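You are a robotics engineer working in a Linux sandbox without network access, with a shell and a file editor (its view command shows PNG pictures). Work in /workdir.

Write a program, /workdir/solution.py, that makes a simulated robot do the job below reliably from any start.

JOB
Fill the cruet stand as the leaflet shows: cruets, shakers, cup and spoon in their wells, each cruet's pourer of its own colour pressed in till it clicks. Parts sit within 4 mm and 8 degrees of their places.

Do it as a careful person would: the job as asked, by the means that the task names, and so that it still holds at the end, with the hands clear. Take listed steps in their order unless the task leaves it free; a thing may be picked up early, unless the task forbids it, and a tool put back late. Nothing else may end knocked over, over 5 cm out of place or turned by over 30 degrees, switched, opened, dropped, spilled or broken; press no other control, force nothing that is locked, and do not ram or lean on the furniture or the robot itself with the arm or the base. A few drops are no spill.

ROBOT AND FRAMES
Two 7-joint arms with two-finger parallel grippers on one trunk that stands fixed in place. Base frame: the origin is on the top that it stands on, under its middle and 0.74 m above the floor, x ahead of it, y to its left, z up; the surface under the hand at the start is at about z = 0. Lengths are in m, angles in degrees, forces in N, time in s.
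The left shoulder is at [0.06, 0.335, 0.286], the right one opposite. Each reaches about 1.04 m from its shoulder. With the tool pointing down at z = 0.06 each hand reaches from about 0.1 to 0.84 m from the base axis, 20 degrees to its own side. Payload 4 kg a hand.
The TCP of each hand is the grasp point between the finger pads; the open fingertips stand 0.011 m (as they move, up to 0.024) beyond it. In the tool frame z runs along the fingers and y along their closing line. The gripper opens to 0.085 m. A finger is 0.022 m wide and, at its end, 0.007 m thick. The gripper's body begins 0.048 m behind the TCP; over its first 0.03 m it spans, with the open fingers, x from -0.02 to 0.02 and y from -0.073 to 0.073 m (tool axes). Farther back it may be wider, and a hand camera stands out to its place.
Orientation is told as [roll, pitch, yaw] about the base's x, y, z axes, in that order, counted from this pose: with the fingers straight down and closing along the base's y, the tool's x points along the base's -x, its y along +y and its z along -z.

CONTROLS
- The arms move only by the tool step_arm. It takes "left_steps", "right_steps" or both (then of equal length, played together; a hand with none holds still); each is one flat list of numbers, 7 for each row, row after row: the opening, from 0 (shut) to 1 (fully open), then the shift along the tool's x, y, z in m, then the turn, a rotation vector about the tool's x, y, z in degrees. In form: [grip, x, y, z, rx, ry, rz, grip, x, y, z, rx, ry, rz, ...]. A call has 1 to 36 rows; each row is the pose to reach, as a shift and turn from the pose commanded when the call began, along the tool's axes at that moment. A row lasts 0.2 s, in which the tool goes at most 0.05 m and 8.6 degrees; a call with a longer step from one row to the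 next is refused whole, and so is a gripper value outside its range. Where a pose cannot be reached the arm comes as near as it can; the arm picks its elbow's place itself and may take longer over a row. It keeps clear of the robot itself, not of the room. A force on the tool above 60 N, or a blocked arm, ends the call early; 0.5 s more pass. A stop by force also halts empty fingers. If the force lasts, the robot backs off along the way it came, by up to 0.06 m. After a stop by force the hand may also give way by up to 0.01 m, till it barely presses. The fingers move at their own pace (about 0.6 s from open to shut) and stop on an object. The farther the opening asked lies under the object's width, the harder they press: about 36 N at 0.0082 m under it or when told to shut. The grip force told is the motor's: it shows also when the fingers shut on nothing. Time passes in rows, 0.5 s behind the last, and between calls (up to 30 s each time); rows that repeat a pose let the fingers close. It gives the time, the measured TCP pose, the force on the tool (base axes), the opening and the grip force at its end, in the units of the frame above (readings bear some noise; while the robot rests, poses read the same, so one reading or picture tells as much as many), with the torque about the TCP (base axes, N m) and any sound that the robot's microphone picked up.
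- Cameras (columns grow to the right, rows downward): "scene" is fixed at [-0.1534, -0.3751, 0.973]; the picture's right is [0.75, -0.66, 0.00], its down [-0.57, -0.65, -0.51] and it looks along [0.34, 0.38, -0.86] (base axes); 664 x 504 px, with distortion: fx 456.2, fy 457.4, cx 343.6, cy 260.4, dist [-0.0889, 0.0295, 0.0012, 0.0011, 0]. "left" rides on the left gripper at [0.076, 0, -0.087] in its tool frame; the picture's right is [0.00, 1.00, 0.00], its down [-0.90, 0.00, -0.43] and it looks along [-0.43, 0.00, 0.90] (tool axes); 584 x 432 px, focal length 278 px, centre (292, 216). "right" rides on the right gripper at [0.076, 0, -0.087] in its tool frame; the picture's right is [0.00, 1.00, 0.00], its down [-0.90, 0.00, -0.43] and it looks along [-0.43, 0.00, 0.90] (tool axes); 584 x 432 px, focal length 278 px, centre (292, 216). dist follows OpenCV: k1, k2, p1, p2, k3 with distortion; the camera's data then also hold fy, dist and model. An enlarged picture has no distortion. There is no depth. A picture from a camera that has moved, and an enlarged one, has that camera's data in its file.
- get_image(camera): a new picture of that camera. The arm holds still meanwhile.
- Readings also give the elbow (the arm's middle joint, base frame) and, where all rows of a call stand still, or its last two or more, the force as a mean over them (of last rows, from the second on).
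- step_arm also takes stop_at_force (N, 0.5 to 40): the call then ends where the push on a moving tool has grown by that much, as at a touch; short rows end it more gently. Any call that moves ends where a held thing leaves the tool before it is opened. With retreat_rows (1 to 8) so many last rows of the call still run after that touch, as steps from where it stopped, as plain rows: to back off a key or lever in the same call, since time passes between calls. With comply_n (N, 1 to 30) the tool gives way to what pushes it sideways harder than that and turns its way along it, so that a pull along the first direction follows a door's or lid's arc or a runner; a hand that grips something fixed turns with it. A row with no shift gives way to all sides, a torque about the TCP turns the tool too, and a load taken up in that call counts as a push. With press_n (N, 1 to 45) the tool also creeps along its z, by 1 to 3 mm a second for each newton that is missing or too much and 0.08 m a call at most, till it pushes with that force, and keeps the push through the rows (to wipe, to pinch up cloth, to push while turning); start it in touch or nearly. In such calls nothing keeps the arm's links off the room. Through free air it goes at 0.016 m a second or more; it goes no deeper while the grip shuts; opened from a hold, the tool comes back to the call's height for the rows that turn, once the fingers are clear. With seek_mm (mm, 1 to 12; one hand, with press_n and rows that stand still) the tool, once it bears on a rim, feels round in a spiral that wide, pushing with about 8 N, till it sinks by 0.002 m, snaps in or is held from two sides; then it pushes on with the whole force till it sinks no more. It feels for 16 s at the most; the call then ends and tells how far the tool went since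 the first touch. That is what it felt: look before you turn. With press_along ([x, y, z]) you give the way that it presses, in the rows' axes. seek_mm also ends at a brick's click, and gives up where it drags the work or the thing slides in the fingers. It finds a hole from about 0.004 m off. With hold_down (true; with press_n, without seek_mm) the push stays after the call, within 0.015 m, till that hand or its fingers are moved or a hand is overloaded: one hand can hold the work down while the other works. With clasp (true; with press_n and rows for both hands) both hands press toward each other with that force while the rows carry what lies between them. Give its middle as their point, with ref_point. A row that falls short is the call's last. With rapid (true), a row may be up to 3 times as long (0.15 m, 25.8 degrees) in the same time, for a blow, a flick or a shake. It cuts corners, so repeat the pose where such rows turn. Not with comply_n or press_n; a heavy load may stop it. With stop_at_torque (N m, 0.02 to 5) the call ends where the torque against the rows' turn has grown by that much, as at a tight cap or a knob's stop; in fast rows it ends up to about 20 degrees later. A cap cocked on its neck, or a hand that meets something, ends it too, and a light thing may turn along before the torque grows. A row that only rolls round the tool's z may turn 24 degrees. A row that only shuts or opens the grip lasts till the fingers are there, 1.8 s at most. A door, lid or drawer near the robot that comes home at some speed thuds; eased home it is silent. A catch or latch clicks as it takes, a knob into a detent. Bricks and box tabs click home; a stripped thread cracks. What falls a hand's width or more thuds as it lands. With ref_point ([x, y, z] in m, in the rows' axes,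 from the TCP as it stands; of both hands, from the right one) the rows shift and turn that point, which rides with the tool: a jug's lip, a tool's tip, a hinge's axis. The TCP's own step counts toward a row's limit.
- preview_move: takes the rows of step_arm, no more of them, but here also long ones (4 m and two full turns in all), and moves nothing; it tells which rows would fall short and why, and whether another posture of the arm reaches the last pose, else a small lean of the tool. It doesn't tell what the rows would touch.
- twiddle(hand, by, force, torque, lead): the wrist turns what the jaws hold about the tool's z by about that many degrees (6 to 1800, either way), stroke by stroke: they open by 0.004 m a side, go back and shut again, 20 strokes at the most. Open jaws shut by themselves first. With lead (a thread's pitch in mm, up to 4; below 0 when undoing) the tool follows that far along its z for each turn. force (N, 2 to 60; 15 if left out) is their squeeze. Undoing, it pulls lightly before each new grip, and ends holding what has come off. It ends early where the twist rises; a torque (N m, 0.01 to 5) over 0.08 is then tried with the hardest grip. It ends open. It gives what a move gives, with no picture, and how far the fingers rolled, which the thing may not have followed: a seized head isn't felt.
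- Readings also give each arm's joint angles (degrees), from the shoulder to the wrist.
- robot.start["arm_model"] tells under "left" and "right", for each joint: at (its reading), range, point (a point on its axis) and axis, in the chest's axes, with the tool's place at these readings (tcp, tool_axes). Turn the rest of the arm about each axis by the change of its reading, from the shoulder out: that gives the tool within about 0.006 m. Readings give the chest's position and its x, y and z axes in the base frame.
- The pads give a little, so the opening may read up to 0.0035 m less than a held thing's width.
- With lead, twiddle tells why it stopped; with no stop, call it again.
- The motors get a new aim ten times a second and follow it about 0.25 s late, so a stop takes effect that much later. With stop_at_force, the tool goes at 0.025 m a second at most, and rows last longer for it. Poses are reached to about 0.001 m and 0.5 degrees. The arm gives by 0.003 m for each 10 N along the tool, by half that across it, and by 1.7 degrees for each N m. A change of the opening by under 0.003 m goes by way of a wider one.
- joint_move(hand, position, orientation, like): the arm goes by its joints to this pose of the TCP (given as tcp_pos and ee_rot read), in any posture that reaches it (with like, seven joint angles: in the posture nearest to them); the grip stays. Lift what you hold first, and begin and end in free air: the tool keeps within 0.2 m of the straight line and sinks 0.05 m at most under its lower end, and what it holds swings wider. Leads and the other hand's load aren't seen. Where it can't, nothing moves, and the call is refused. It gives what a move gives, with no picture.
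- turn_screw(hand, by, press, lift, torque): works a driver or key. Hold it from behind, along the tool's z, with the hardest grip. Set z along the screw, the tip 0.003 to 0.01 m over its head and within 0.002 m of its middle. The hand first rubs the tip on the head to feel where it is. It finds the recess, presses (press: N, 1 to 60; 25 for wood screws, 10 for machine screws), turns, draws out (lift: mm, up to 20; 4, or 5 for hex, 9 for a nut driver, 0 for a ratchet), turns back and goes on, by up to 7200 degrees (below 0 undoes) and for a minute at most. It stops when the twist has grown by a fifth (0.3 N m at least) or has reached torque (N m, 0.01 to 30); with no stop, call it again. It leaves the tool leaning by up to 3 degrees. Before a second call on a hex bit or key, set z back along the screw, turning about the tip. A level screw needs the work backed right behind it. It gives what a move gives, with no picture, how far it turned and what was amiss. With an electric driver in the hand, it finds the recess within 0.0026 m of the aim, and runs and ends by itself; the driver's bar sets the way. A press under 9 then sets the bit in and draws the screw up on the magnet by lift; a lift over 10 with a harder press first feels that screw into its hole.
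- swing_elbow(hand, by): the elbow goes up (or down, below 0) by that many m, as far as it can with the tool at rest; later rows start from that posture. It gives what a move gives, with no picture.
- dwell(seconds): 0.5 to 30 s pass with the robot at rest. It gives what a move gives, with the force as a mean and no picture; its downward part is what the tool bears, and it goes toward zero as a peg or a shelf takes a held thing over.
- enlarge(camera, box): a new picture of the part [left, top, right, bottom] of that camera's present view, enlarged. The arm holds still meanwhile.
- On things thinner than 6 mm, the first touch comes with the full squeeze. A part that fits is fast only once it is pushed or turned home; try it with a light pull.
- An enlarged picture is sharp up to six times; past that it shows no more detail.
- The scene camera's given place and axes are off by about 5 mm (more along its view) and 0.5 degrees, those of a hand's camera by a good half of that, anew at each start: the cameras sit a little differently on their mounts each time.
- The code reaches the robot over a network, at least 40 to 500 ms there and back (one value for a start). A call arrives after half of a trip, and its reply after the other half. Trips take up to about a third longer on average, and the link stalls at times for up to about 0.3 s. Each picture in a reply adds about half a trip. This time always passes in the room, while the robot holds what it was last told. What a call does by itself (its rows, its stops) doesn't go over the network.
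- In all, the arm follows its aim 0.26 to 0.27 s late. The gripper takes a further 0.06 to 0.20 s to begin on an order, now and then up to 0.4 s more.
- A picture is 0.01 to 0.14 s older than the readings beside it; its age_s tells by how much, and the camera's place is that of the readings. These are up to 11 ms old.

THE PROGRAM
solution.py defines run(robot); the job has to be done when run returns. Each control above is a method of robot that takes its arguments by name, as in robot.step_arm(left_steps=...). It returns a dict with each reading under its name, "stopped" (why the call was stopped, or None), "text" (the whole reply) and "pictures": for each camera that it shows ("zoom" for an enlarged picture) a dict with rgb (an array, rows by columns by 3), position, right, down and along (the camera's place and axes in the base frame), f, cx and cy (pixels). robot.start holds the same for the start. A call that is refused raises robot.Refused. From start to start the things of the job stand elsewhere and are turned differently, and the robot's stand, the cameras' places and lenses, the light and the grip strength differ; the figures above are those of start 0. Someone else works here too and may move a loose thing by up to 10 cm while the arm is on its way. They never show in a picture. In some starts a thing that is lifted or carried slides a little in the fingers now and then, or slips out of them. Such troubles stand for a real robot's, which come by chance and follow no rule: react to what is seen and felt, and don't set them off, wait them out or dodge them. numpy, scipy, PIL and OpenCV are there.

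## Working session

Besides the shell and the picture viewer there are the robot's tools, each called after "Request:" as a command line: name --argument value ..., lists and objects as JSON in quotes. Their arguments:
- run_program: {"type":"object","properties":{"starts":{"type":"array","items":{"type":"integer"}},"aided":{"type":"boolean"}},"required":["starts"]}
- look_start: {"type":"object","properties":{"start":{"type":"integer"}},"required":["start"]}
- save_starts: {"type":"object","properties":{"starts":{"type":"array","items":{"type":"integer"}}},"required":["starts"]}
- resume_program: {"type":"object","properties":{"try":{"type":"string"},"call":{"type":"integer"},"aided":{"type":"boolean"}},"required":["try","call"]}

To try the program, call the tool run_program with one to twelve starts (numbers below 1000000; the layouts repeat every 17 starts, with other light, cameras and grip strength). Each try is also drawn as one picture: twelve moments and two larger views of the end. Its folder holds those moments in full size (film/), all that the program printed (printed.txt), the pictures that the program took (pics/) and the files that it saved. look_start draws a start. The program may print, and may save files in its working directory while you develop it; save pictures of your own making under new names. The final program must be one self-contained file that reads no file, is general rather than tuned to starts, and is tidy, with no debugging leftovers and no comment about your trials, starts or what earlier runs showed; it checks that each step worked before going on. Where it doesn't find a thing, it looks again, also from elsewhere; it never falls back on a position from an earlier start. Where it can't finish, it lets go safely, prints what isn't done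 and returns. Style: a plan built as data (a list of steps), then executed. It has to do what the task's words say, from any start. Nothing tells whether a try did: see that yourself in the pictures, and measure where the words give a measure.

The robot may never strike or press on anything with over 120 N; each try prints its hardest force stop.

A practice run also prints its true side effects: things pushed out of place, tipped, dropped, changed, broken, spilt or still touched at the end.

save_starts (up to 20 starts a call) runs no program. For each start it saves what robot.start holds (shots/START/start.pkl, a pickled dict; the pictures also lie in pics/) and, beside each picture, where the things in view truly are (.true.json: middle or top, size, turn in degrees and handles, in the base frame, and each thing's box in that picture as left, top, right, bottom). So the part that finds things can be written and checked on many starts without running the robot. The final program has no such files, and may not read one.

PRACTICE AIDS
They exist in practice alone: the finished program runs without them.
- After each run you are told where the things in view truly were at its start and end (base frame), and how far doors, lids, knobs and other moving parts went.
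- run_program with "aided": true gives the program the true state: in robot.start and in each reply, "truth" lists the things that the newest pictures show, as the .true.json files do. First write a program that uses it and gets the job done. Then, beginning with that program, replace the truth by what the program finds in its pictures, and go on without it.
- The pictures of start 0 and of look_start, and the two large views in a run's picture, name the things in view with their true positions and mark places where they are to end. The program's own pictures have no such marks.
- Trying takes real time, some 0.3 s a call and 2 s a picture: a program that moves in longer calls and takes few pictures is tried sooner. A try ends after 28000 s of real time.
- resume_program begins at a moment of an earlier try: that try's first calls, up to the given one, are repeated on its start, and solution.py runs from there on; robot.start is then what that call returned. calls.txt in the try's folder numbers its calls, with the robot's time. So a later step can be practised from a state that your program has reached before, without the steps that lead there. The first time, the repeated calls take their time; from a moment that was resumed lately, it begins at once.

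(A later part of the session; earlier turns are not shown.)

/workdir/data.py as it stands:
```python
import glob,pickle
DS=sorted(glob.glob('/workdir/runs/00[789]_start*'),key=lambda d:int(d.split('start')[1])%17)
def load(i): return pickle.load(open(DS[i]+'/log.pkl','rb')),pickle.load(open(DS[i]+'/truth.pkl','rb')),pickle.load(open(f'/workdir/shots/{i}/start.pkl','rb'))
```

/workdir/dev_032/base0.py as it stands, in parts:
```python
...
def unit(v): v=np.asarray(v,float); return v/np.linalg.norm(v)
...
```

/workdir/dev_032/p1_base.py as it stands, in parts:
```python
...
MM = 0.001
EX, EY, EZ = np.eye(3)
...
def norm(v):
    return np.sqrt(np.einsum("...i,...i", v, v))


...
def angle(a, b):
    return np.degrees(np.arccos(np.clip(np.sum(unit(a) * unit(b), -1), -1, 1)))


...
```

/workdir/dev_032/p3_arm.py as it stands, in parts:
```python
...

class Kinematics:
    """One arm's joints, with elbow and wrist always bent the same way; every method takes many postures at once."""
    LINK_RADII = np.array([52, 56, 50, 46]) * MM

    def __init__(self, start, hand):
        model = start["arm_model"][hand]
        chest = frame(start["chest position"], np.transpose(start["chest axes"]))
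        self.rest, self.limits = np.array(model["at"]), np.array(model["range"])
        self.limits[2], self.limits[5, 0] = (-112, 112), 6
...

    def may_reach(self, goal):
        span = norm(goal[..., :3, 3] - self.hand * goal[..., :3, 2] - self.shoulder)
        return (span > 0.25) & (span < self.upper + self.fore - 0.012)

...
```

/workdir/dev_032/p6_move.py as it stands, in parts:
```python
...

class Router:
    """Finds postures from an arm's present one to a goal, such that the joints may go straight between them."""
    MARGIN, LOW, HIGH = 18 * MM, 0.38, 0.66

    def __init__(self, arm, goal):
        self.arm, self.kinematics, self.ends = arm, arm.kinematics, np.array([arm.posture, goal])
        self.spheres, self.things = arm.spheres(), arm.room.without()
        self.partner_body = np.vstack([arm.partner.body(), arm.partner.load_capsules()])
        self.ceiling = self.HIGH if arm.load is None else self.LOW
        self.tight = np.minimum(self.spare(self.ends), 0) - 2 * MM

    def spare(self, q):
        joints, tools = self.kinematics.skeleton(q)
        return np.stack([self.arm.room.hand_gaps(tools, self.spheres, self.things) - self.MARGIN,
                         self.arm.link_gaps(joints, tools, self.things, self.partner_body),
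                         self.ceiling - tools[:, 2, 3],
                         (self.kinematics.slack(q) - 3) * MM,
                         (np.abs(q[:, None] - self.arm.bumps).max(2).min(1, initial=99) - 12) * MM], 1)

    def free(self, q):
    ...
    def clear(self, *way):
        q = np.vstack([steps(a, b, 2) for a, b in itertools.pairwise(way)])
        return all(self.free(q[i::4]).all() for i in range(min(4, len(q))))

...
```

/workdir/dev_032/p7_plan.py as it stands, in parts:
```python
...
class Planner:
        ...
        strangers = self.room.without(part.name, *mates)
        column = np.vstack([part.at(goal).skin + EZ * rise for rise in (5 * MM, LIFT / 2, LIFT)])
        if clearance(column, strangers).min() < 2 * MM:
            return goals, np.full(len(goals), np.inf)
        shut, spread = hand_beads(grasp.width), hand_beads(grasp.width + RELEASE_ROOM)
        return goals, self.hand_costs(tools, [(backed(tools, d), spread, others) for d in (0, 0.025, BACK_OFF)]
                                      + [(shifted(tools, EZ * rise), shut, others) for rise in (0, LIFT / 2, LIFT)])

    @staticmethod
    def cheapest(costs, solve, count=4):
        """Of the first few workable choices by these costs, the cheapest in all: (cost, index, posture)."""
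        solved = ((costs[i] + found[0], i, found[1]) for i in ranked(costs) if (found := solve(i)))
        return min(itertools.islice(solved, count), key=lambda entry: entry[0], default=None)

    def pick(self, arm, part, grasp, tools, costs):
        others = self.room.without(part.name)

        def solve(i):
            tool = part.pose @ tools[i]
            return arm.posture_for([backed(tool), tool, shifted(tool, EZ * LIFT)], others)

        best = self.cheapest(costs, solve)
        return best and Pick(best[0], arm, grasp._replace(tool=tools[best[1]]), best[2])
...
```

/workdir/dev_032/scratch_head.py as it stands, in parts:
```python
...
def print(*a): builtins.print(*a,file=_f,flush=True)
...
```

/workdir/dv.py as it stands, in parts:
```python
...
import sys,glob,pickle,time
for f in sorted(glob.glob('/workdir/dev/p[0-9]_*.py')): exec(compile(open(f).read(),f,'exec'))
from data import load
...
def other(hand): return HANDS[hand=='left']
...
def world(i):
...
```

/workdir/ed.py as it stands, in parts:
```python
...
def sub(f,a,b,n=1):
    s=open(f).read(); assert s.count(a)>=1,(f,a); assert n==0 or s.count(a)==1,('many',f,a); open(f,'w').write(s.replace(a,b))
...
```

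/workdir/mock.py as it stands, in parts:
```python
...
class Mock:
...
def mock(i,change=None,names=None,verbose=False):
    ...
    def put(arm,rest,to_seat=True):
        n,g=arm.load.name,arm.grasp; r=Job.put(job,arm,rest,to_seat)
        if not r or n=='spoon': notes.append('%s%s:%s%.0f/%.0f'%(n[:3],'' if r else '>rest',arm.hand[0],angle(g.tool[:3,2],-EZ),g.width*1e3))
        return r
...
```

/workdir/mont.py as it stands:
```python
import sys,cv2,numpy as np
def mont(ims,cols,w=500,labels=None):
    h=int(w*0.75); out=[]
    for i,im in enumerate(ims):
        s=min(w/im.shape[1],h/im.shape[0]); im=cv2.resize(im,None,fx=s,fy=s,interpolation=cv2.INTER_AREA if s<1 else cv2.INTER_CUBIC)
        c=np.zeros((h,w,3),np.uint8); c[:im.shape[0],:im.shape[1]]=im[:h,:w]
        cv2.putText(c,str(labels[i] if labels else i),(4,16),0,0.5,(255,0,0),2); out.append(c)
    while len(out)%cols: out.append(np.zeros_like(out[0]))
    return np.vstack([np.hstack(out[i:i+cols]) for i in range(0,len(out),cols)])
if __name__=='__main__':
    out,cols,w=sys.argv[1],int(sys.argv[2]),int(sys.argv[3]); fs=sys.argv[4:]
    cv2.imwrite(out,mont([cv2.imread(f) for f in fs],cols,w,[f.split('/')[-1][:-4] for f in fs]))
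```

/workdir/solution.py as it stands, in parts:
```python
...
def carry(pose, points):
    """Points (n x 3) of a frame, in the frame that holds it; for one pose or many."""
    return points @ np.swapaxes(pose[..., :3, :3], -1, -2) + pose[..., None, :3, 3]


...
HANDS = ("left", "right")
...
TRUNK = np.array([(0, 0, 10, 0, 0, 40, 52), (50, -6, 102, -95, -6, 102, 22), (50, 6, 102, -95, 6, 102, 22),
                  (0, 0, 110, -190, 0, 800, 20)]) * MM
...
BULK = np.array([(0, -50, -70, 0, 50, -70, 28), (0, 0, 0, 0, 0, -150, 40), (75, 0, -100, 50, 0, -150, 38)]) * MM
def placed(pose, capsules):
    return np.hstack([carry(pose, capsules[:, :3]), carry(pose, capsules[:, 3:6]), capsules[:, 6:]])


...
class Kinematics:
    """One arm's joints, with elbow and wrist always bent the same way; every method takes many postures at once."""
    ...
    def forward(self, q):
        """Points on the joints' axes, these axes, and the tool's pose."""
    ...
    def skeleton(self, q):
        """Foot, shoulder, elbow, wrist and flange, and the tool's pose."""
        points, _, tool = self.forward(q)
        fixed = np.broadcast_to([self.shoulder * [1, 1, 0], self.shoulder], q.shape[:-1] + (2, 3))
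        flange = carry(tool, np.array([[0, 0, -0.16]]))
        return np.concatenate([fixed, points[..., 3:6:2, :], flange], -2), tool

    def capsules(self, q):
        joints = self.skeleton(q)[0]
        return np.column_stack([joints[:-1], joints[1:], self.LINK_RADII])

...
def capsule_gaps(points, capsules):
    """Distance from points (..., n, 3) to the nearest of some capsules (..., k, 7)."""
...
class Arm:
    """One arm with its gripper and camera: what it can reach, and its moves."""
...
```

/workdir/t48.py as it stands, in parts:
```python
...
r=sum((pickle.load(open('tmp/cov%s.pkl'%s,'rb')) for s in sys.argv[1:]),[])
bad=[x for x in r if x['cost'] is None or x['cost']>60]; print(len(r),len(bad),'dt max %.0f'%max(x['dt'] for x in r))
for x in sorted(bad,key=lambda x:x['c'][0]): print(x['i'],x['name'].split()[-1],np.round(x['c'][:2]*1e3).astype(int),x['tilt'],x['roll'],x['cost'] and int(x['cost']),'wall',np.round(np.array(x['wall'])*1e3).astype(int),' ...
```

```bash
cd /workdir && cp solution_032.py solution.py && cat > tmp/w1.py <<'EOF'
from dv import *
import glob
rows=[]
def feats(K,Ko,q,qo):
    joints,tools=K.skeleton(q[None]); 
    links=(joints[:,1:4,None]+np.diff(joints,axis=1)[:,1:,None]*np.linspace(0,1,8)[:,None]).reshape(-1,24,3); radii=np.repeat(Kinematics.LINK_RADII[1:],8)
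    BB=Arm.BULK_BEADS; hand=carry(tools,BB[:,:3]); pts=np.hstack([links,hand]); R=np.append(radii,BB[:,3])
    ob=np.vstack([Ko.capsules(qo),placed(Ko.forward(qo)[2],BULK)])
    own=K.capsules(q)
    g=lambda p,r,c:(capsule_gaps(p,c)-r).min()*1e3
    return dict(other=g(pts,R,ob),upper=g(pts[:,15:],R[15:],own[1:2]),foot=g(pts[:,8:],R[8:],own[:1]),mast=g(pts,R,TRUNK),fore=g(hand,BB[:,3],own[2:3]),
        slack=K.slack(q),j=int(np.minimum(q-K.limits[:,0],K.limits[:,1]-q).argmin())+1,x=tools[0,0,3]*1e3,z=tools[0,2,3]*1e3)
for f in sorted(glob.glob('runs/037_*/walk.pkl')):
    rec,S=pickle.load(open(f,'rb')); K={h:Kinematics(S,h) for h in HANDS}
    for r in rec:
        h=r['hand']; k,ko=K[h],K[other(h)]
        r['dev']=np.abs(r['after']-r['like']).max(); r['kind']='REF' if r['result'].startswith('REF') else 'FLIP' if r['dev']>15 else 'ok'
        r['end']=feats(k,ko,r['like'],r['other']); P=[feats(k,ko,q,r['other']) for q in np.linspace(r['before'],r['like'],5)]
        r['path']={n:min(p[n] for p in P) for n in P[0]}
        a,b=k.forward(r['before'])[2],k.forward(r['like'])[2]; T=k.forward(np.linspace(r['before'],r['like'],12))[2][:,:3,3]
        r['sink']=(min(a[2,3],b[2,3])-T[:,2].min())*1e3; r['bow']=capsule_gaps(T,np.array([[*a[:3,3],*b[:3,3]+1e-6,0]])).max()*1e3
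        r['step']=np.abs(r['like']-r['before']).max(); r['f']=f[9:16]
        rows.append(r)
pickle.dump(rows,open('tmp/walk.pkl','wb'))
np.set_printoptions(precision=0)
for r in rows:
    if r['kind']!='ok' or r['result']:
        print(r['kind'],r['hand'][0],np.round(r['like']).astype(int),'st%.0f'%r['step'],'dev%.0f'%r['dev'],'|',' '.join('%s%.0f/%.0f'%(n[:2],r['end'][n],r['path'][n]) for n in('other','upper','foot','mast','slack')),'j%d sink%.0f bow%.0f'%(r['end']['j'],r['sink'],r['bow']),r['result'][-45:] if r['kind']!='REF' else '')
ok=[r for r in rows if r['kind']=='ok']; print(len(ok),'dev pct',np.round(np.percentile([r['dev'] for r in ok],[50,90,99,100]),1))
EOF
python tmp/w1.py
```

```text
FLIP r [  32    0    6  113   13   36 -164] st26 dev20 | ot277/277 up185/185 fo269/254 ma270/270 sl11/4 j7 sink0 bow4 
FLIP l [-97   1 -44 108  -4 107 107] st17 dev18 | ot394/394 up22/22 fo45/45 ma270/270 sl10/10 j6 sink0 bow3 
REF r [ -58   26  -19  121  -72  104 -140] st31 dev31 | ot544/389 up113/113 fo212/200 ma270/270 sl13/12 j6 sink0 bow17 
REF r [ -60  -43  -45  119   -8   72 -171] st16 dev16 | ot388/388 up60/41 fo81/72 ma17/17 sl4/4 j7 sink0 bow12 
FLIP r [ -97  -89  -55  115    4   82 -128] st25 dev24 | ot134/134 up89/30 fo97/54 ma64/64 sl30/21 j4 sink0 bow5 
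FLIP r [ -88  -82  -29  112   -8   57 -161] st22 dev170 | ot112/108 up164/142 fo181/167 ma28/28 sl14/14 j7 sink0 bow8 
REF l [ 72  31 -14   6  14 106 117] st22 dev22 | ot25/25 up198/198 fo319/319 ma213/213 sl4/4 j4 sink0 bow4 
FLIP l [ 91  59  58  54  57  82 105] st21 dev30 | ot26/26 up208/208 fo319/319 ma82/60 sl35/28 j6 sink0 bow4 
REF l [115   3   0  68  35  90  71] st22 dev22 | ot117/59 up208/188 fo319/300 ma42/42 sl27/15 j6 sink0 bow40 
FLIP l [125 -93 -12 128  50  69 164] st33 dev184 | ot510/445 up120/73 fo147/111 ma270/234 sl11/6 j7 sink0 bow25 
FLIP r [   2   -1   -9   78   43  109 -169] st26 dev20 | ot235/229 up139/139 fo318/318 ma270/270 sl6/6 j7 sink0 bow5 
REF l [ 33  19 -49  53   9  71 143] st23 dev23 | ot26/26 up208/208 fo319/319 ma270/270 sl32/32 j7 sink0 bow8 
FLIP l [-115  -82  -22  120   -6   58  104] st42 dev65 | ot187/185 up141/132 fo145/140 ma160/35 sl25/25 j4 sink0 bow18 
REF r [ 64  14  33 112  17 108 -97] st25 dev25 | ot96/96 up35/26 fo62/54 ma261/261 sl9/8 j6 sink0 bow5 
FLIP r [  15    2   -5  109   55   97 -135] st38 dev23 | ot228/228 up166/77 fo232/136 ma270/270 sl20/3 j6 sink2 bow18 
FLIP l [-28   1 -33  84   8 114 103] st20 dev16 | ot354/354 up109/109 fo176/176 ma270/270 sl3/3 j6 sink0 bow2 
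FLIP r [-133  -83    8  118  -32   85 -148] st21 dev31 | ot330/290 up75/58 fo114/106 ma224/214 sl27/27 j7 sink0 bow6 
FLIP r [-169  -92   47  124  -33  101  -84] st22 dev182 | ot360/352 up38/38 fo68/68 ma270/249 sl6/5 j1 sink6 bow7 
FLIP l [-82 -70 -34 117   0  34 108] st34 dev60 | ot147/141 up171/171 fo270/240 ma12/12 sl28/28 j4 sink0 bow41 
REF r [  63   61   67  105   34   92 -171] st30 dev30 | ot169/169 up128/128 fo203/203 ma196/195 sl4/4 j7 sink2 bow35 
FLIP r [ -96  -75   22  126  -47   85 -171] st29 dev154 | ot149/149 up102/21 fo149/78 ma74/27 sl4/4 j7 sink0 bow31 
FLIP r [ -28   -1  -11  118  -44   -2 -140] st20 dev18 | ot516/514 up171/167 fo269/264 ma270/270 sl-8/-17 j6 sink0 bow0 
FLIP r [-131  -76  -16  111  -38   75 -162] st24 dev140 | ot317/317 up147/147 fo185/185 ma222/222 sl13/2 j7 sink0 bow8 
FLIP r [ -85  -62  -55  123 -133   18  -94] st14 dev67 | ot184/184 up155/155 fo247/247 ma38/25 sl12/6 j6 sink0 bow6 
FLIP r [ -64    2  -29   87  -16  104 -152] st33 dev26 | ot548/548 up114/82 fo209/154 ma270/270 sl13/3 j6 sink1 bow4 
FLIP r [-129  -81  -33  110   10   84 -143] st23 dev31 | ot308/308 up106/20 fo129/48 ma211/211 sl32/9 j7 sink0 bow16 
REF r [-141  -83  -27  112   -9   97 -167] st33 dev33 | ot399/231 up32/24 fo61/51 ma245/160 sl8/8 j7 sink0 bow4 
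FLIP r [-137  -74  -15   90   -2  106 -170] st35 dev224 | ot384/275 up90/26 fo164/87 ma241/144 sl5/5 j7 sink0 bow30 
FLIP r [ -95  -60  -75   94 -149  -83  -74] st26 dev42 | ot221/221 up206/109 fo258/155 ma92/92 sl-89/-102 j6 sink0 bow13 
REF r [ -89  -51  -88  105  -95  -43 -116] st37 dev37 | ot265/265 up195/195 fo301/301 ma81/81 sl-49/-66 j6 sink0 bow35 
FLIP r [-109  -56  -58  113  -68    2 -117] st24 dev28 | ot276/276 up181/181 fo282/282 ma165/165 sl-4/-28 j6 sink0 bow12 
FLIP r [-113  -71  -14  119  -42   60 -168] st24 dev127 | ot240/236 up169/169 fo192/192 ma165/116 sl7/7 j7 sink0 bow14 
REF r [ -93  -61  -22  136  -66    6 -137] st34 dev34 | ot217/217 up110/87 fo187/157 ma86/73 sl-0/-34 j6 sink0 bow12 
REF l [-98  44 -53 138 -57 104 171] st14 dev14 | ot529/502 up69/66 fo136/83 ma270/270 sl4/4 j7 sink0 bow12 
REF r [  0  35  -1  89 -99  96 -92] st41 dev41 | ot40/40 up208/206 fo319/315 ma270/270 sl21/21 j6 sink0 bow14 
REF r [-118  -73   53   99  -44  111 -118] st19 dev19 | ot119/113 up107/91 fo206/206 ma45/42 sl6/3 j6 sink0 bow5 
REF r [-132  -85   57  112  -42   93 -129] st31 dev31 | ot135/110 up109/91 fo163/163 ma100/42 sl24/3 j6 sink0 bow3 
FLIP r [-114  -80   25  110  -28   92 -170] st28 dev156 | ot145/134 up85/20 fo153/93 ma117/109 sl5/5 j7 sink0 bow13 
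REF r [  37   87  -74  100  -72  111 -134] st32 dev32 | ot128/30 up135/122 fo270/249 ma145/114 sl6/6 j6 sink0 bow29 
REF r [ -57  -44  -44  105  -16  107 -137] st10 dev10 | ot286/286 up44/38 fo89/84 ma12/12 sl10/10 j6 sink0 bow0 
REF r [ -52  -47  -48  113  -29  102 -127] st14 dev14 | ot263/263 up41/38 fo108/84 ma13/12 sl15/12 j6 sink0 bow5 
2192 dev pct [ 2.  5. 10. 14.]
```

```bash
cd /workdir && cat > tmp/w2.py <<'EOF'
from dv import *
rows=pickle.load(open('tmp/walk.pkl','rb')); S=pickle.load(open('runs/037_start8/walk.pkl','rb'))[1]
KK={}
for r in rows:
    key=r['f'],r['hand']
    if key not in KK: KK[key]=Kinematics(pickle.load(open(glob.glob('runs/037_%s*/walk.pkl'%r['f'].split('/')[0])[0] if 0 else 'runs/037_%s/walk.pkl'%r['f'].split('/')[0],'rb'))[1],r['hand'])
    k=KK[key]; j,t=k.skeleton(r['like']); ja=k.skeleton(r['after'])[0]
    r['ez']=j[2,2]; r['ex']=j[2,0]; r['edev']=norm(j[2]-ja[2])*1e3 if r['kind']!='REF' else np.nan
    along=unit(j[3]-j[1]); top=unit(EZ-along[2]*along); e=j[2]-j[1]; e=unit(e-(e@along)*along); r['swing']=angle(e,top)
    r['wz']=j[3,2]; r['tz']=t[2,3]; r['tilt']=angle(t[:3,2],-EZ); r['q2']=abs(r['like'][1]); r['dz']=(ja[2,2]-j[2,2])*1e3
    r['sl']=r['end']['slack']; r['ot']=r['end']['other']; r['ma']=r['end']['mast']
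pickle.dump(rows,open('tmp/walk2.pkl','wb'))
def table(name,edges,sel=lambda r:True):
    print(name)
    for a,b in zip(edges,edges[1:]):
        R=[r for r in rows if a<=r[name]<b and sel(r) and r['sl']>0]
        if R:
            e=np.array([r['edev'] for r in R]); e=e[~np.isnan(e)]
            print('  %6.2f..%6.2f n%4d ref%2d big%2d  edev 50/90/99/max'%(a,b,len(R),sum(r['kind']=='REF' for r in R),sum((r['kind']=='FLIP' and r['q2']>5) for r in R)),np.round(np.percentile(e,[50,90,99,100])),'dz %.0f'%np.median([r['dz'] for r in R]))
table('q2',[0,5,15,30,40,50,55,60,65,70,80,130])
table('swing',[0,15,30,45,55,65,75,85,100,180])
table('sl',[0,5,7,10,15,200],lambda r:r['q2']<55)
table('ot',[0,35,50,80,1000],lambda r:r['q2']<55)
table('ma',[0,20,30,50,1000],lambda r:r['q2']<55)
for r in rows:
    if r['kind']=='FLIP' and r['q2']>5 and r['sl']>0: print(r['hand'][0],np.round(r['like']).astype(int),'->',np.round(r['after']).astype(int),'sw%.0f ez%.2f wz%.2f tilt%.0f edev%.0f dt%.1f'%(r['swing'],r['ez'],r['wz'],r['tilt'],r['edev'],r['dt']))
EOF
python tmp/w2.py
```

```text
q2
    0.00..  5.00 n 341 ref 1 big 0  edev 50/90/99/max [ 1.  3.  5. 14.] dz 0
    5.00.. 15.00 n 706 ref 1 big 0  edev 50/90/99/max [ 2.  6. 16. 21.] dz 0
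   15.00.. 30.00 n 725 ref 2 big 0  edev 50/90/99/max [ 3. 10. 22. 55.] dz 0
   30.00.. 40.00 n 219 ref 2 big 0  edev 50/90/99/max [ 4. 19. 31. 37.] dz 0
   40.00.. 50.00 n 103 ref 4 big 0  edev 50/90/99/max [ 5. 26. 67. 69.] dz 0
   50.00.. 55.00 n  27 ref 0 big 0  edev 50/90/99/max [ 5. 21. 54. 62.] dz 2
   55.00.. 60.00 n  19 ref 0 big 1  edev 50/90/99/max [ 6. 43. 73. 74.] dz 2
   60.00.. 65.00 n  14 ref 1 big 1  edev 50/90/99/max [  6.  17. 268. 302.] dz 1
   65.00.. 70.00 n   5 ref 0 big 0  edev 50/90/99/max [18. 60. 70. 71.] dz 9
   70.00.. 80.00 n  15 ref 1 big 5  edev 50/90/99/max [ 33. 410. 522. 536.] dz 34
   80.00..130.00 n  13 ref 3 big 8  edev 50/90/99/max [224. 607. 619. 620.] dz 177
swing
    0.00.. 15.00 n1427 ref 4 big 0  edev 50/90/99/max [ 2.  5. 14. 29.] dz 0
   15.00.. 30.00 n 336 ref 1 big 0  edev 50/90/99/max [ 3. 10. 22. 55.] dz 0
   30.00.. 45.00 n 166 ref 2 big 0  edev 50/90/99/max [ 5. 15. 25. 27.] dz 0
   45.00.. 55.00 n  47 ref 1 big 1  edev 50/90/99/max [ 6. 23. 57. 74.] dz 0
   55.00.. 65.00 n  54 ref 0 big 0  edev 50/90/99/max [ 5. 16. 34. 34.] dz -0
   65.00.. 75.00 n  36 ref 1 big 0  edev 50/90/99/max [ 8. 29. 55. 64.] dz 0
   75.00.. 85.00 n  27 ref 3 big 0  edev 50/90/99/max [ 7. 23. 34. 37.] dz 3
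   85.00..100.00 n  33 ref 0 big 1  edev 50/90/99/max [  5.  35. 227. 302.] dz 1
  100.00..180.00 n  61 ref 3 big13  edev 50/90/99/max [ 19. 337. 612. 620.] dz 5
sl
    0.00..  5.00 n 363 ref 3 big 0  edev 50/90/99/max [ 2.  8. 41. 69.] dz 0
    5.00..  7.00 n  79 ref 0 big 0  edev 50/90/99/max [ 3.  7. 14. 16.] dz 0
    7.00.. 10.00 n 165 ref 2 big 0  edev 50/90/99/max [ 3. 11. 21. 25.] dz 0
   10.00.. 15.00 n 268 ref 1 big 0  edev 50/90/99/max [ 2.  8. 25. 29.] dz 0
   15.00..200.00 n1246 ref 4 big 0  edev 50/90/99/max [ 2.  8. 27. 67.] dz 0
ot
    0.00.. 35.00 n  81 ref 2 big 0  edev 50/90/99/max [ 2.  4. 17. 21.] dz 0
   35.00.. 50.00 n  51 ref 1 big 0  edev 50/90/99/max [ 2.  6. 14. 16.] dz -0
   50.00.. 80.00 n  74 ref 0 big 0  edev 50/90/99/max [ 3.  7. 27. 31.] dz 0
   80.00..1000.00 n1915 ref 7 big 0  edev 50/90/99/max [ 2.  9. 27. 69.] dz 0
ma
    0.00.. 20.00 n  16 ref 3 big 0  edev 50/90/99/max [ 6. 17. 29. 31.] dz 1
   20.00.. 30.00 n  10 ref 0 big 0  edev 50/90/99/max [ 5. 14. 15. 16.] dz 0
   30.00.. 50.00 n  18 ref 1 big 0  edev 50/90/99/max [ 6. 18. 26. 27.] dz -0
   50.00..1000.00 n2077 ref 6 big 0  edev 50/90/99/max [ 2.  8. 26. 69.] dz 0
r [ -97  -89  -55  115    4   82 -128] -> [ -90  -73  -72  114   15   86 -152] sw116 ez0.29 wz0.44 tilt83 edev129 dt2.4
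r [ -88  -82  -29  112   -8   57 -161] -> [ -45  -17  -90  111 -119 -113  -69] sw137 ez0.34 wz0.58 tilt88 edev485 dt10.8
l [ 91  59  58  54  57  82 105] -> [ 81  52  29  54  80  94 100] sw48 ez0.50 wz0.47 tilt103 edev74 dt2.3
l [125 -93 -12 128  50  69 164] -> [  25  -20   76  130  124 -115  144] sw163 ez0.26 wz0.51 tilt95 edev620 dt10.6
l [-115  -82  -22  120   -6   58  104] -> [-77 -51 -54 120  40  78  39] sw144 ez0.35 wz0.57 tilt81 edev328 dt6.1
r [-133  -83    8  118  -32   85 -148] -> [-161  -73   32  118  -41  109 -117] sw168 ez0.34 wz0.60 tilt71 edev210 dt2.9
r [-169  -92   47  124  -33  101  -84] -> [ -80  -33 -102  121   36  110   98] sw126 ez0.27 wz0.46 tilt89 edev606 dt10.1
l [-82 -70 -34 117   0  34 108] -> [-52 -43 -55 117  61  61  48] sw120 ez0.42 wz0.59 tilt95 edev265 dt4.0
r [ -96  -75   22  126  -47   85 -171] -> [ -10  -59  -38  124 -141  -69 -112] sw140 ez0.40 wz0.58 tilt80 edev536 dt9.5
r [-131  -76  -16  111  -38   75 -162] -> [ -84  -45  -51  111 -155  -65  -57] sw150 ez0.39 wz0.63 tilt67 edev360 dt8.7
r [ -85  -62  -55  123 -133   18  -94] -> [ -65  -22  -82  122  -66  -43 -140] sw91 ez0.48 wz0.53 tilt98 edev302 dt4.1
r [-129  -81  -33  110   10   84 -143] -> [-111  -64  -54  110   25   93 -175] sw132 ez0.35 wz0.57 tilt76 edev179 dt2.7
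r [-137  -74  -15   90   -2  106 -170] -> [ -98  -44  -60   89 -157 -118  -55] sw155 ez0.40 wz0.69 tilt57 edev320 dt15.4
r [-113  -71  -14  119  -42   60 -168] -> [ -46  -36  -42  118 -131  -66  -89] sw149 ez0.42 wz0.62 tilt73 edev432 dt6.8
r [-114  -80   25  110  -28   92 -170] -> [  41   60 -126  109  -35  117 -132] sw143 ez0.36 wz0.61 tilt75 edev239 dt9.9
```

```bash
cd /workdir; cat tmp/m1.sh; cat synth.py | tail -12; cat > tmp/sw.py <<'EOF'
import mock as M, dv
from dv import *
def sw(k,q):
    j=k.skeleton(np.asarray(q,float))[0]; along=unit(j[3]-j[1]); top=EZ-along[2]*along; e=j[2]-j[1]; return angle(e-(e@along)*along,top)
if sys.argv[1]=='x':
    room,arms,parts=world(15); k=arms[1].kinematics
    print([round(sw(k,q)) for q in ([-112.2,-64.2,-45.4,105.2,13.0,113.9,59.8],[-115.9,-70.7,-36.3,104.2,22.1,113.6,73.1])]); sys.exit()
L=[];N=dict(search=0,fail=0,travel=0,t=0)
jm=M.Mock.joint_move
def joint_move(s,hand,position,orientation,like):
    L.append(sw(s.job.arms[HANDS.index(hand)].kinematics,like)); return jm(s,hand,position,orientation,like)
M.Mock.joint_move=joint_move
se=Router.search
def search(s):
    t=time.time(); r=se(s); N['search']+=1; N['fail']+=r is None; N['t']+=time.time()-t; return r
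Router.search=search
for i in sys.argv[1:]:
    L.clear(); N.update(search=0,fail=0,t=0); M.mock(int(i)); A=np.array(L)
    print('   moves',len(A),'>65:',(A>65).sum(),'>80:',(A>80).sum(),'>100:',(A>100).sum(),'max %.0f'%A.max(),'search %d fail %d %.0fs'%(N['search'],N['fail'],N['t']),flush=True)
EOF
python tmp/sw.py x; (python tmp/sw.py 1 2 3 7 > tmp/o1.txt & python tmp/sw.py 15 14 8 12 > tmp/o2.txt; wait); cut -c1-150 tmp/o1.txt tmp/o2.txt
```

```text
export OMP_NUM_THREADS=1
(timeout 560 python -u $1 0 1 2 3 4 5 6 7 8 > tmp/o1.txt 2>&1 &  timeout 560 python -u $1 9 10 11 12 13 14 15 16 > tmp/o2.txt 2>&1; wait); cat tmp/o1.txt tmp/o2.txt | cut -c1-${W:-200}
                p=p.at(shifted(p.pose,EZ*(g.max()-p.skin[:,2].min())))
                solid=[t for t in room.without()]
                if clearance(np.vstack([p.skin,(p.skin+p.centre)/2])+EZ*0.004,solid).min()<0.0035: continue
                if min([p.distance(t.skin).min() for t in solid if t.name in job.parts],default=1)<0.004: continue
                if room.wall_gaps(p.skin).min()<0.01 or capsule_gaps(p.skin,room.fixtures).min()<0.02 or p.low[0]<0.11 or p.high[1]>room.bounds[1,1]-0.01: continue
                job.things[n]=p; break
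            else: raise RuntimeError(n)
    return change
if __name__=='__main__':
    for s in sys.argv[1:]:
        if s!='-v':
            print(s,end=' L'); mock(int(s)%17,scatter(int(s)),verbose='-v' in sys.argv)
[105, 121]
1 sim1470 cpu45 watch 58/67  bal>rest:l125/44 adj:bal180 adj:lem15 adj:syr20 press:gre spo>rest:r75/14 spo:l30/14 adj:spo5 OK
   moves 353 >65: 2 >80: 1 >100: 0 max 99 search 2 fail 0 6s
2 sim1530 cpu28 watch 58/71  adj:oil8 adj:lem27 gre>rest:l90/27 press:gre pep>rest:l110/35 spo:l60/45 adj:spo5 OK
   moves 392 >65: 3 >80: 0 >100: 0 max 75 search 16 fail 0 1s
3 sim1471 cpu55 watch 55/72  spo>rest:r90/14 adj:oil38 press:gre yel>rest:r90/27 spo:r30/14 adj:spo5 OK
   moves 361 >65: 3 >80: 1 >100: 1 max 120 search 8 fail 0 3s
7 sim1401 cpu28 watch 55/63  sal>rest:r45/35 bal>rest:l90/44 adj:bal7 press:gre spo>rest:r90/14 spo:l37/14 adj:spo5 OK
   moves 339 >65: 2 >80: 0 >100: 0 max 76 search 2 fail 0 0s
15 sim1258 cpu30 watch 60/75  adj:lem60 adj:syr6 press:gre spo:l45/14 adj:spo5 OK
   moves 298 >65: 5 >80: 3 >100: 3 max 159 search 6 fail 0 10s
14 sim1450 cpu29 watch 58/75  lem>rest:l90/44 press:gre sal>rest:l135/35 spo>rest:r90/14 spo:r45/14 adj:spo5 OK
   moves 368 >65: 3 >80: 0 >100: 0 max 75 search 4 fail 0 2s
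8 sim1242 cpu25 watch 60/72  nowatch:syr adj:syr15 press:gre spo:r60/45 adj:spo5 OK
   moves 303 >65: 4 >80: 0 >100: 0 max 75 search 1 fail 0 0s
12 sim1447 cpu42 watch 55/77  spo>rest:l75/14 oil>rest:l90/44 adj:oil9 adj:bal16 adj:lem11 press:gre spo:r37/14 adj:spo5 OK
   moves 341 >65: 0 >80: 0 >100: 0 max 47 search 1 fail 0 0s
```

View /workdir/runs/036_start103/film.png

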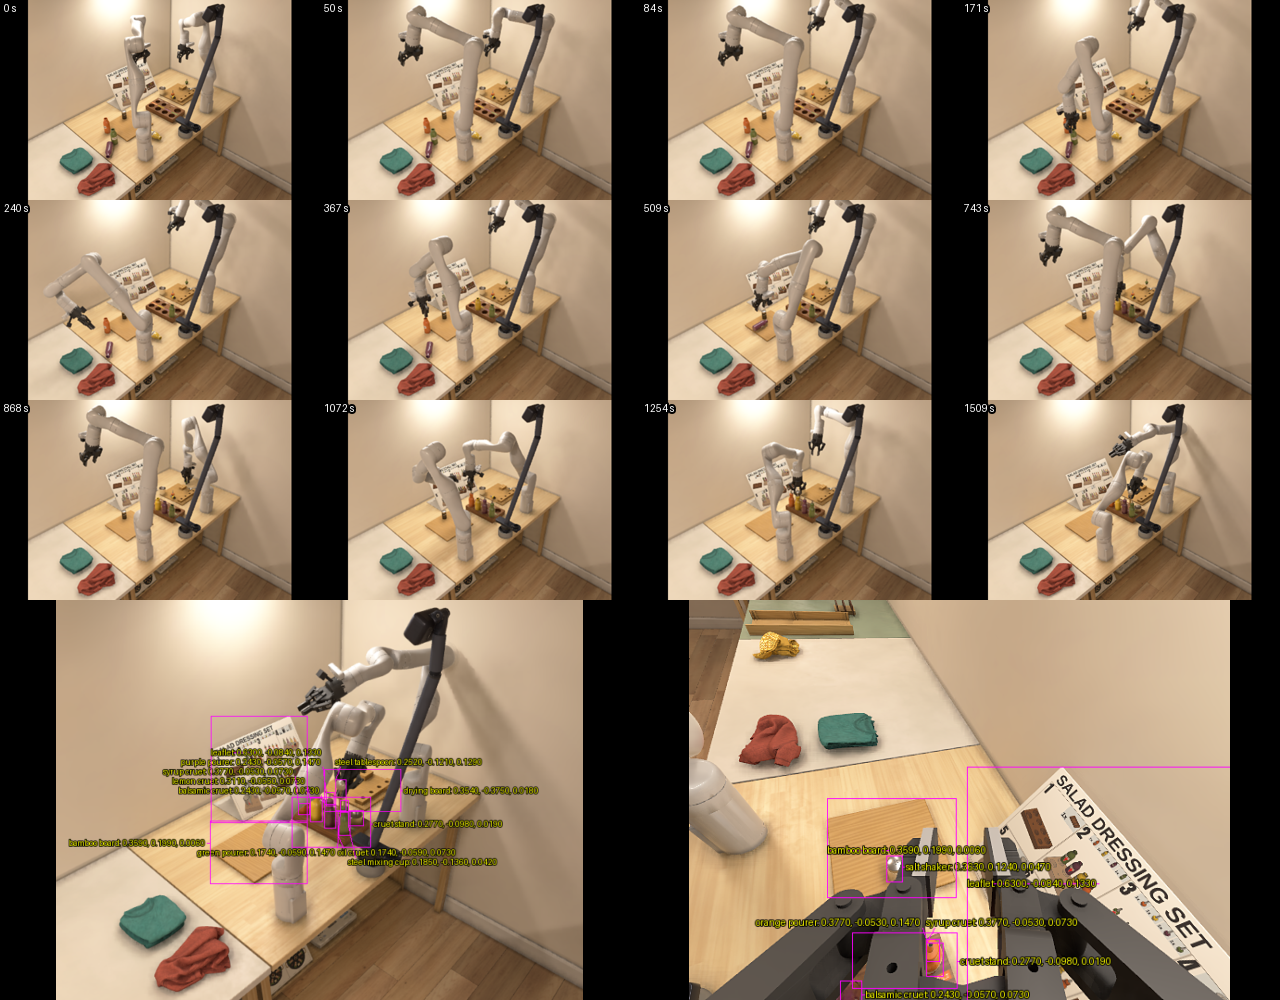

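```bash
cd /workdir && cat ed.py | head -20; python - <<'EOF'
from ed import *
import glob
F={n:f for f in glob.glob('dev/p[0-9]_*.py') for n in ('class Kinematics','class Router') if n in open(f).read()}
print(F)
sub(F['class Kinematics'],'''    def may_reach(self, goal):''','''    @staticmethod
    def swings(joints):
        """For each skeleton, how far the elbow is swung from the top, round the line from shoulder to wrist."""
        along = unit(joints[:, 3] - joints[:, 1])
        return angle(np.cross(along, joints[:, 2] - joints[:, 1]), np.cross(along, EZ))

    def may_reach(self, goal):''')
sub(F['class Router'],'''    MARGIN, LOW, HIGH = 18 * MM, 0.38, 0.66
''','''    MARGIN, LOW, HIGH = 18 * MM, 0.38, 0.66
    MOST_SWING = 70  # asked for an elbow that hangs, joint_move may take a far posture instead
''')
sub(F['class Router'],'''                         (self.kinematics.slack(q) - 3) * MM,
''','''                         (self.kinematics.slack(q) - 3) * MM,
                         (self.MOST_SWING - self.kinematics.swings(joints)) * MM,
''')
EOF
(python tmp/sw.py 1 2 3 7 > tmp/o1.txt & python tmp/sw.py 15 14 8 12 > tmp/o2.txt; wait); cut -c1-150 tmp/o1.txt tmp/o2.txt
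```

```text
P1,P2,P3,P4,P5,P6,P7,P8=['dev/'+n+'.py' for n in 'p1_base p2_shapes p3_arm p4_vision p5_find p6_move p7_plan p8_job'.split()]
XD='dev/x_debug.py'
def sub(f,a,b,n=1):
    s=open(f).read(); assert s.count(a)>=1,(f,a); assert n==0 or s.count(a)==1,('many',f,a); open(f,'w').write(s.replace(a,b))
def cut(f,a,b,new):
    """replace from the start of a up to (not including) b"""
    s=open(f).read(); assert s.count(a)==1,(f,a,s.count(a)); i=s.index(a); j=s.index(b,i+1); open(f,'w').write(s[:i]+new+s[j:])
{'class Kinematics': 'dev/p3_arm.py', 'class Router': 'dev/p6_move.py'}
1 sim1466 cpu42 watch 58/67  bal>rest:l125/44 adj:bal180 adj:lem15 adj:syr20 press:gre spo>rest:r75/14 spo:l30/14 adj:spo5 OK
   moves 352 >65: 1 >80: 0 >100: 0 max 66 search 2 fail 0 5s
2 sim1538 cpu26 watch 58/71  adj:oil8 adj:lem27 gre>rest:l90/27 press:gre pep>rest:l110/35 spo:l60/45 adj:spo5 OK
   moves 396 >65: 4 >80: 0 >100: 0 max 75 search 16 fail 0 1s
3 sim1472 cpu57 watch 55/72  spo>rest:r90/14 adj:oil38 press:gre yel>rest:r90/27 spo:r30/14 adj:spo5 OK
   moves 362 >65: 3 >80: 0 >100: 0 max 76 search 8 fail 0 3s
7 sim1402 cpu30 watch 55/63  sal>rest:r45/35 bal>rest:l90/44 adj:bal7 press:gre spo>rest:r90/14 spo:l37/14 adj:spo5 OK
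   moves 339 >65: 2 >80: 0 >100: 0 max 76 search 2 fail 0 0s
15 sim1215 cpu36 watch 61/75  adj:lem60 adj:syr6 press:gre nowatch:yel spo:l45/14 adj:spo5 OK
   moves 284 >65: 1 >80: 0 >100: 0 max 74 search 6 fail 2 17s
14 sim1445 cpu27 watch 58/75  lem>rest:l90/44 press:gre sal>rest:l135/35 spo>rest:r90/14 spo:r45/14 adj:spo5 OK
   moves 365 >65: 3 >80: 0 >100: 0 max 75 search 4 fail 0 1s
8 sim1242 cpu26 watch 60/72  nowatch:syr adj:syr15 press:gre spo:r60/45 adj:spo5 OK
   moves 303 >65: 4 >80: 0 >100: 0 max 75 search 1 fail 0 0s
12 sim1447 cpu43 watch 55/77  spo>rest:l75/14 oil>rest:l90/44 adj:oil9 adj:bal16 adj:lem11 press:gre spo:r37/14 adj:spo5 OK
   moves 341 >65: 0 >80: 0 >100: 0 max 47 search 1 fail 0 0s
```

```bash
cd /workdir && sed -n 1935,2010p solution_032.py; echo ...; sed -n 2168,2200p solution_032.py; echo ...; sed -n 2312,2404p solution_032.py
```

```text
                worth, found = settle(thing, good, others)
                if worth < CLEAR:
                    region = self.room.around(thing.centre, 0.14)
                    worth, found = by_worth([(worth, found), find_part(thing, views, others, region)])
                if worth > CLEAR:
                    self.things[thing.name] = found

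    def find_label(self, cruet, views, others):
        """The cruet turned as its label tells; where that is not plain, it is looked at from the label's side."""
        for _ in range(2):
            cruet, plainness = labelled(cruet, views, others)
            if plainness > 0.35 or cruet.pose[2, 1] > 0.5:
                return cruet
            arm = self.view_from(self.nearest_arms(cruet), cruet, 0.26, views, 48,
                                 towards(0.9 * EZ - cruet.pose[:3, 1]))
            views = views + [arm.picture(cruet.skin)]
        return labelled(cruet, views, others)[0]

    def look_closely(self, name):
        """Pictures that show the part plainly, which is then known where it is; or none."""
        views, strictness = [], STRICTNESS[self.parts[name].shape]
        for needed in (None, CLEAR, 0.24, 0.18):
            arm = self.view_from(self.nearest_arms(self.things[name]), self.things[name], 0.26, views)
            views = views[-4:] + [arm.picture(), arm.picture(self.things[name].skin, 1.8)]
            if needed is None:
                continue
            if good := [view for view in views[::2] if view.sees(self.things["stand"].skin).mean() > 0.7]:
                self.check_stand(good)
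            part, seat, others = self.things[name], self.seat_of(name)[0], self.room.without(name)
            guesses = [part]
            if norm((part.centre - seat[:3, 3])[:2]) < 0.04:
                if found := self.sitting(name, views):
                    self.things[name] = found
                    return views
                guesses.append(part.at(shifted(seat, EZ * 8 * MM)))
            worth, found = by_worth(polish(guess, views, others) for guess in guesses)
            if worth < CLEAR + 0.08:
                region = self.room.around(part.centre, 0.16)
                worth, found = by_worth([(worth, found), find_part(part, views, others, region)])
            if worth > FAINT * strictness:
                self.things[name] = found
            if worth > needed * strictness and norm(found.centre - part.centre) < 0.02:
                if found.shape is CRUET:
                    self.things[name] = self.find_label(found, views, others)
                self.refresh(views[::2], found)
                self.room.bounds[1, 0] = max(self.room.bounds[1, 0], found.high[0])
                return views
        return []

    def look(self, name):
        """Pictures of a part from close by; where it is not found, the whole table and then its seat are searched."""
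        phantoms = []
        for attempt in range(4):
            if attempt == 3:
                self.things[name] = self.parts[name].at(self.seat_of(name)[0])
            elif attempt or name not in self.things:
                self.search([name], self.overview(), phantoms[1:])
            if name in self.things:
                phantoms.append(self.things[name])
                if views := self.look_closely(name):
                    return views
        self.forget(name)
        raise Mishap(f"the {name} is not to be found")

    # ---- handling

    def measure_load(self, arm):
        """Find how the load sits in the fingers by both hands' cameras; the other hand's wide pictures."""
        held, tool = arm.held, arm.tool
        close, wide = [arm.picture(held.skin, 1.6)], []
        for _ in range(2 if held.shape is SPOON else 1):
            with contextlib.suppress(NoWay):
                watcher = self.view_from([arm.partner], held, 0.3, close, 55,
                                         lambda _, sights: ((np.abs(sights @ tool[:3, 1]) - 0.6) / 0.25) ** 2)
                close.append(watcher.picture(held.skin, 1.7))
                wide.append(watcher.picture())
...
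    def free_hands(self):
        """After a mishap: set down what is held, and lift the hands clear. A hand opens only after a touch."""
        for arm in self.arms:
            for _ in range(3):
                    if arm.load is not None:
                        self.put(arm, None, to_seat=False)
            with contextlib.suppress(Mishap):
                if arm.load is not None and arm.rise(-arm.held.low[2] - 10 * MM, 8 * MM, 4)["stopped"]:
                    self.let_go(arm)
                if arm.tool[2, 3] < 0.2:
                    arm.rise(40 * MM)

    def set_aside(self, name):
        """Move a part to a free spot from which it can be taken in its turn; whether there was a way."""
        views = self.look(name)
        planner, seat = self.later(name)
        if way := self.planner.way(self.things[name], *seat, planner):
            self.take(self.things[name], way, views)
            self.put(way.arm, way.rest, to_seat=False)
        return bool(way)

    def clear_round(self, things):
        """Set aside the nearest other loose thing by these; whether there was one."""
        points = np.vstack([thing.skin for thing in things])
        near = sorted((thing.distance(points).min(), thing.name) for thing in self.loose(things[0].name))
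        return any(self.set_aside(neighbour) for distance, neighbour in near if distance < 0.1)

    def draw_out(self, part):
        """Draw a part that cannot be gripped where it lies a little way into the open, with the shut fingers."""
        if not (plan := self.planner.tug(part)):
            raise Mishap(f"no way to take the {part.name}")
        arm, posture, (above, start, end, _) = plan
...

    def make_room(self, names):
        """Set aside what lies on the stand, or so near it that it could not be taken once the stand fills."""
        for name in names:
            if name in self.things and self.things["stand"].distance(self.things[name].skin).min() < 0.08:
                planner, seat = self.later(name)
                way = planner.way(self.things[name], *seat)
                if way is None or way.cost > 2 * EASY or ground(self.things[name].skin, [self.things["stand"]]).any():
                    self.attempt(self.set_aside, name)

    def seat(self, names):
        queue = collections.deque((name, 0) for name in names if name not in POURERS or POURERS[name] in self.seated)
        while queue:
            name, tries = queue.popleft()
            if name not in self.seated and tries < TRIES:
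                waits = self.attempt(self.bring, name, tries == 0 and len(queue) > 0) is False
                (queue.append if waits else queue.appendleft)((name, tries + 1))

    def face_labels(self, names):
        """Read the labels from the stand's front, and turn each cruet whose label is turned away."""
        for rounds_left in range(5, -1, -1):
            self.attempt(self.read_labels, [name for name in names if name in self.seated])
            askew = [name for name, error in self.label_errors.items()
                     if abs(error) > LABEL_SLACK and name in self.seated]
            if not askew or not rounds_left:
                return
            for name in askew:
                self.attempt(self.turn_label, name)
            self.seat(askew)

    def stand_views(self, sides):
        """Pictures of the stand and what is in it, from these directions of its own frame."""
        stand, views = self.things["stand"], []
        contents = np.vstack([self.things[name].skin for name in ("stand", *self.contents())])
        for side in sides:
            way = stand.pose[:3, :3] @ unit(side)
            arm = self.view_from(self.nearest_arms(stand), stand.at(shifted(stand.pose, EZ * 0.05)), 0.3, views,
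                                 angle(way, EZ), towards(way))
            views += [arm.picture(), arm.picture(contents, 1.05)]
        self.check_stand(views)
        return views

    def read_labels(self, names):
        views = self.stand_views([(-0.6, -1, 1), (0.6, -1, 1)])
        for name in names:
            cruet = self.find_label(self.sitting(name, views) or self.things[name], views, self.room.without(name))
            self.things[name] = cruet
            self.label_errors[name] = wrap(heading(cruet.pose) - heading(self.things["stand"].pose))

    def inspect(self, names):
        """Look the filled stand over, and put right what is not as it should be."""
        for _ in range(3):
            self.face_labels(CRUETS)
            if self.spare_clicks() < 0:
                self.seated.difference_update(POURERS)
            if views := self.attempt(self.stand_views, [(-0.7, -1, 1.6), (0.7, -1, 1.6), (0, 1, 2)]):
                self.seated = {name for name in self.seated
                               if (part := self.sitting(name, views)) and not self.fallen(part)}
                if self.seated == set(names):
                    return
            self.seat([name for name in names if name not in self.seated])

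    def attempt(self, action, *arguments):
        """Do something that may go wrong, unless time is up or a hand could not be freed."""
        if self.readings["clock"] > PATIENCE or any(arm.load is not None for arm in self.arms):
            return None
        try:
            return action(*arguments)
        except Exception as trouble:
            print(trouble)
            self.free_hands()
            return None

    def finish(self):
        """Leave the hands empty and clear, and tell what is not done."""
        self.free_hands()
        for arm in self.arms:
            with contextlib.suppress(Mishap):
                arm.park()
        undone = [f"the {name} is not in its place" for name in ORDER if name not in self.seated]
        undone += [f"the label of the {name} is turned away"
                   for name, error in self.label_errors.items() if abs(error) > 8]
        print("Not done: " + "; ".join(undone) + "." if undone else "The cruet stand is filled.")


def run(robot):
    job = Job(robot)
    try:
        for step, names in PLAN:
            getattr(job, step)(names)
    except Exception as trouble:
        print(trouble)
    job.finish()
```

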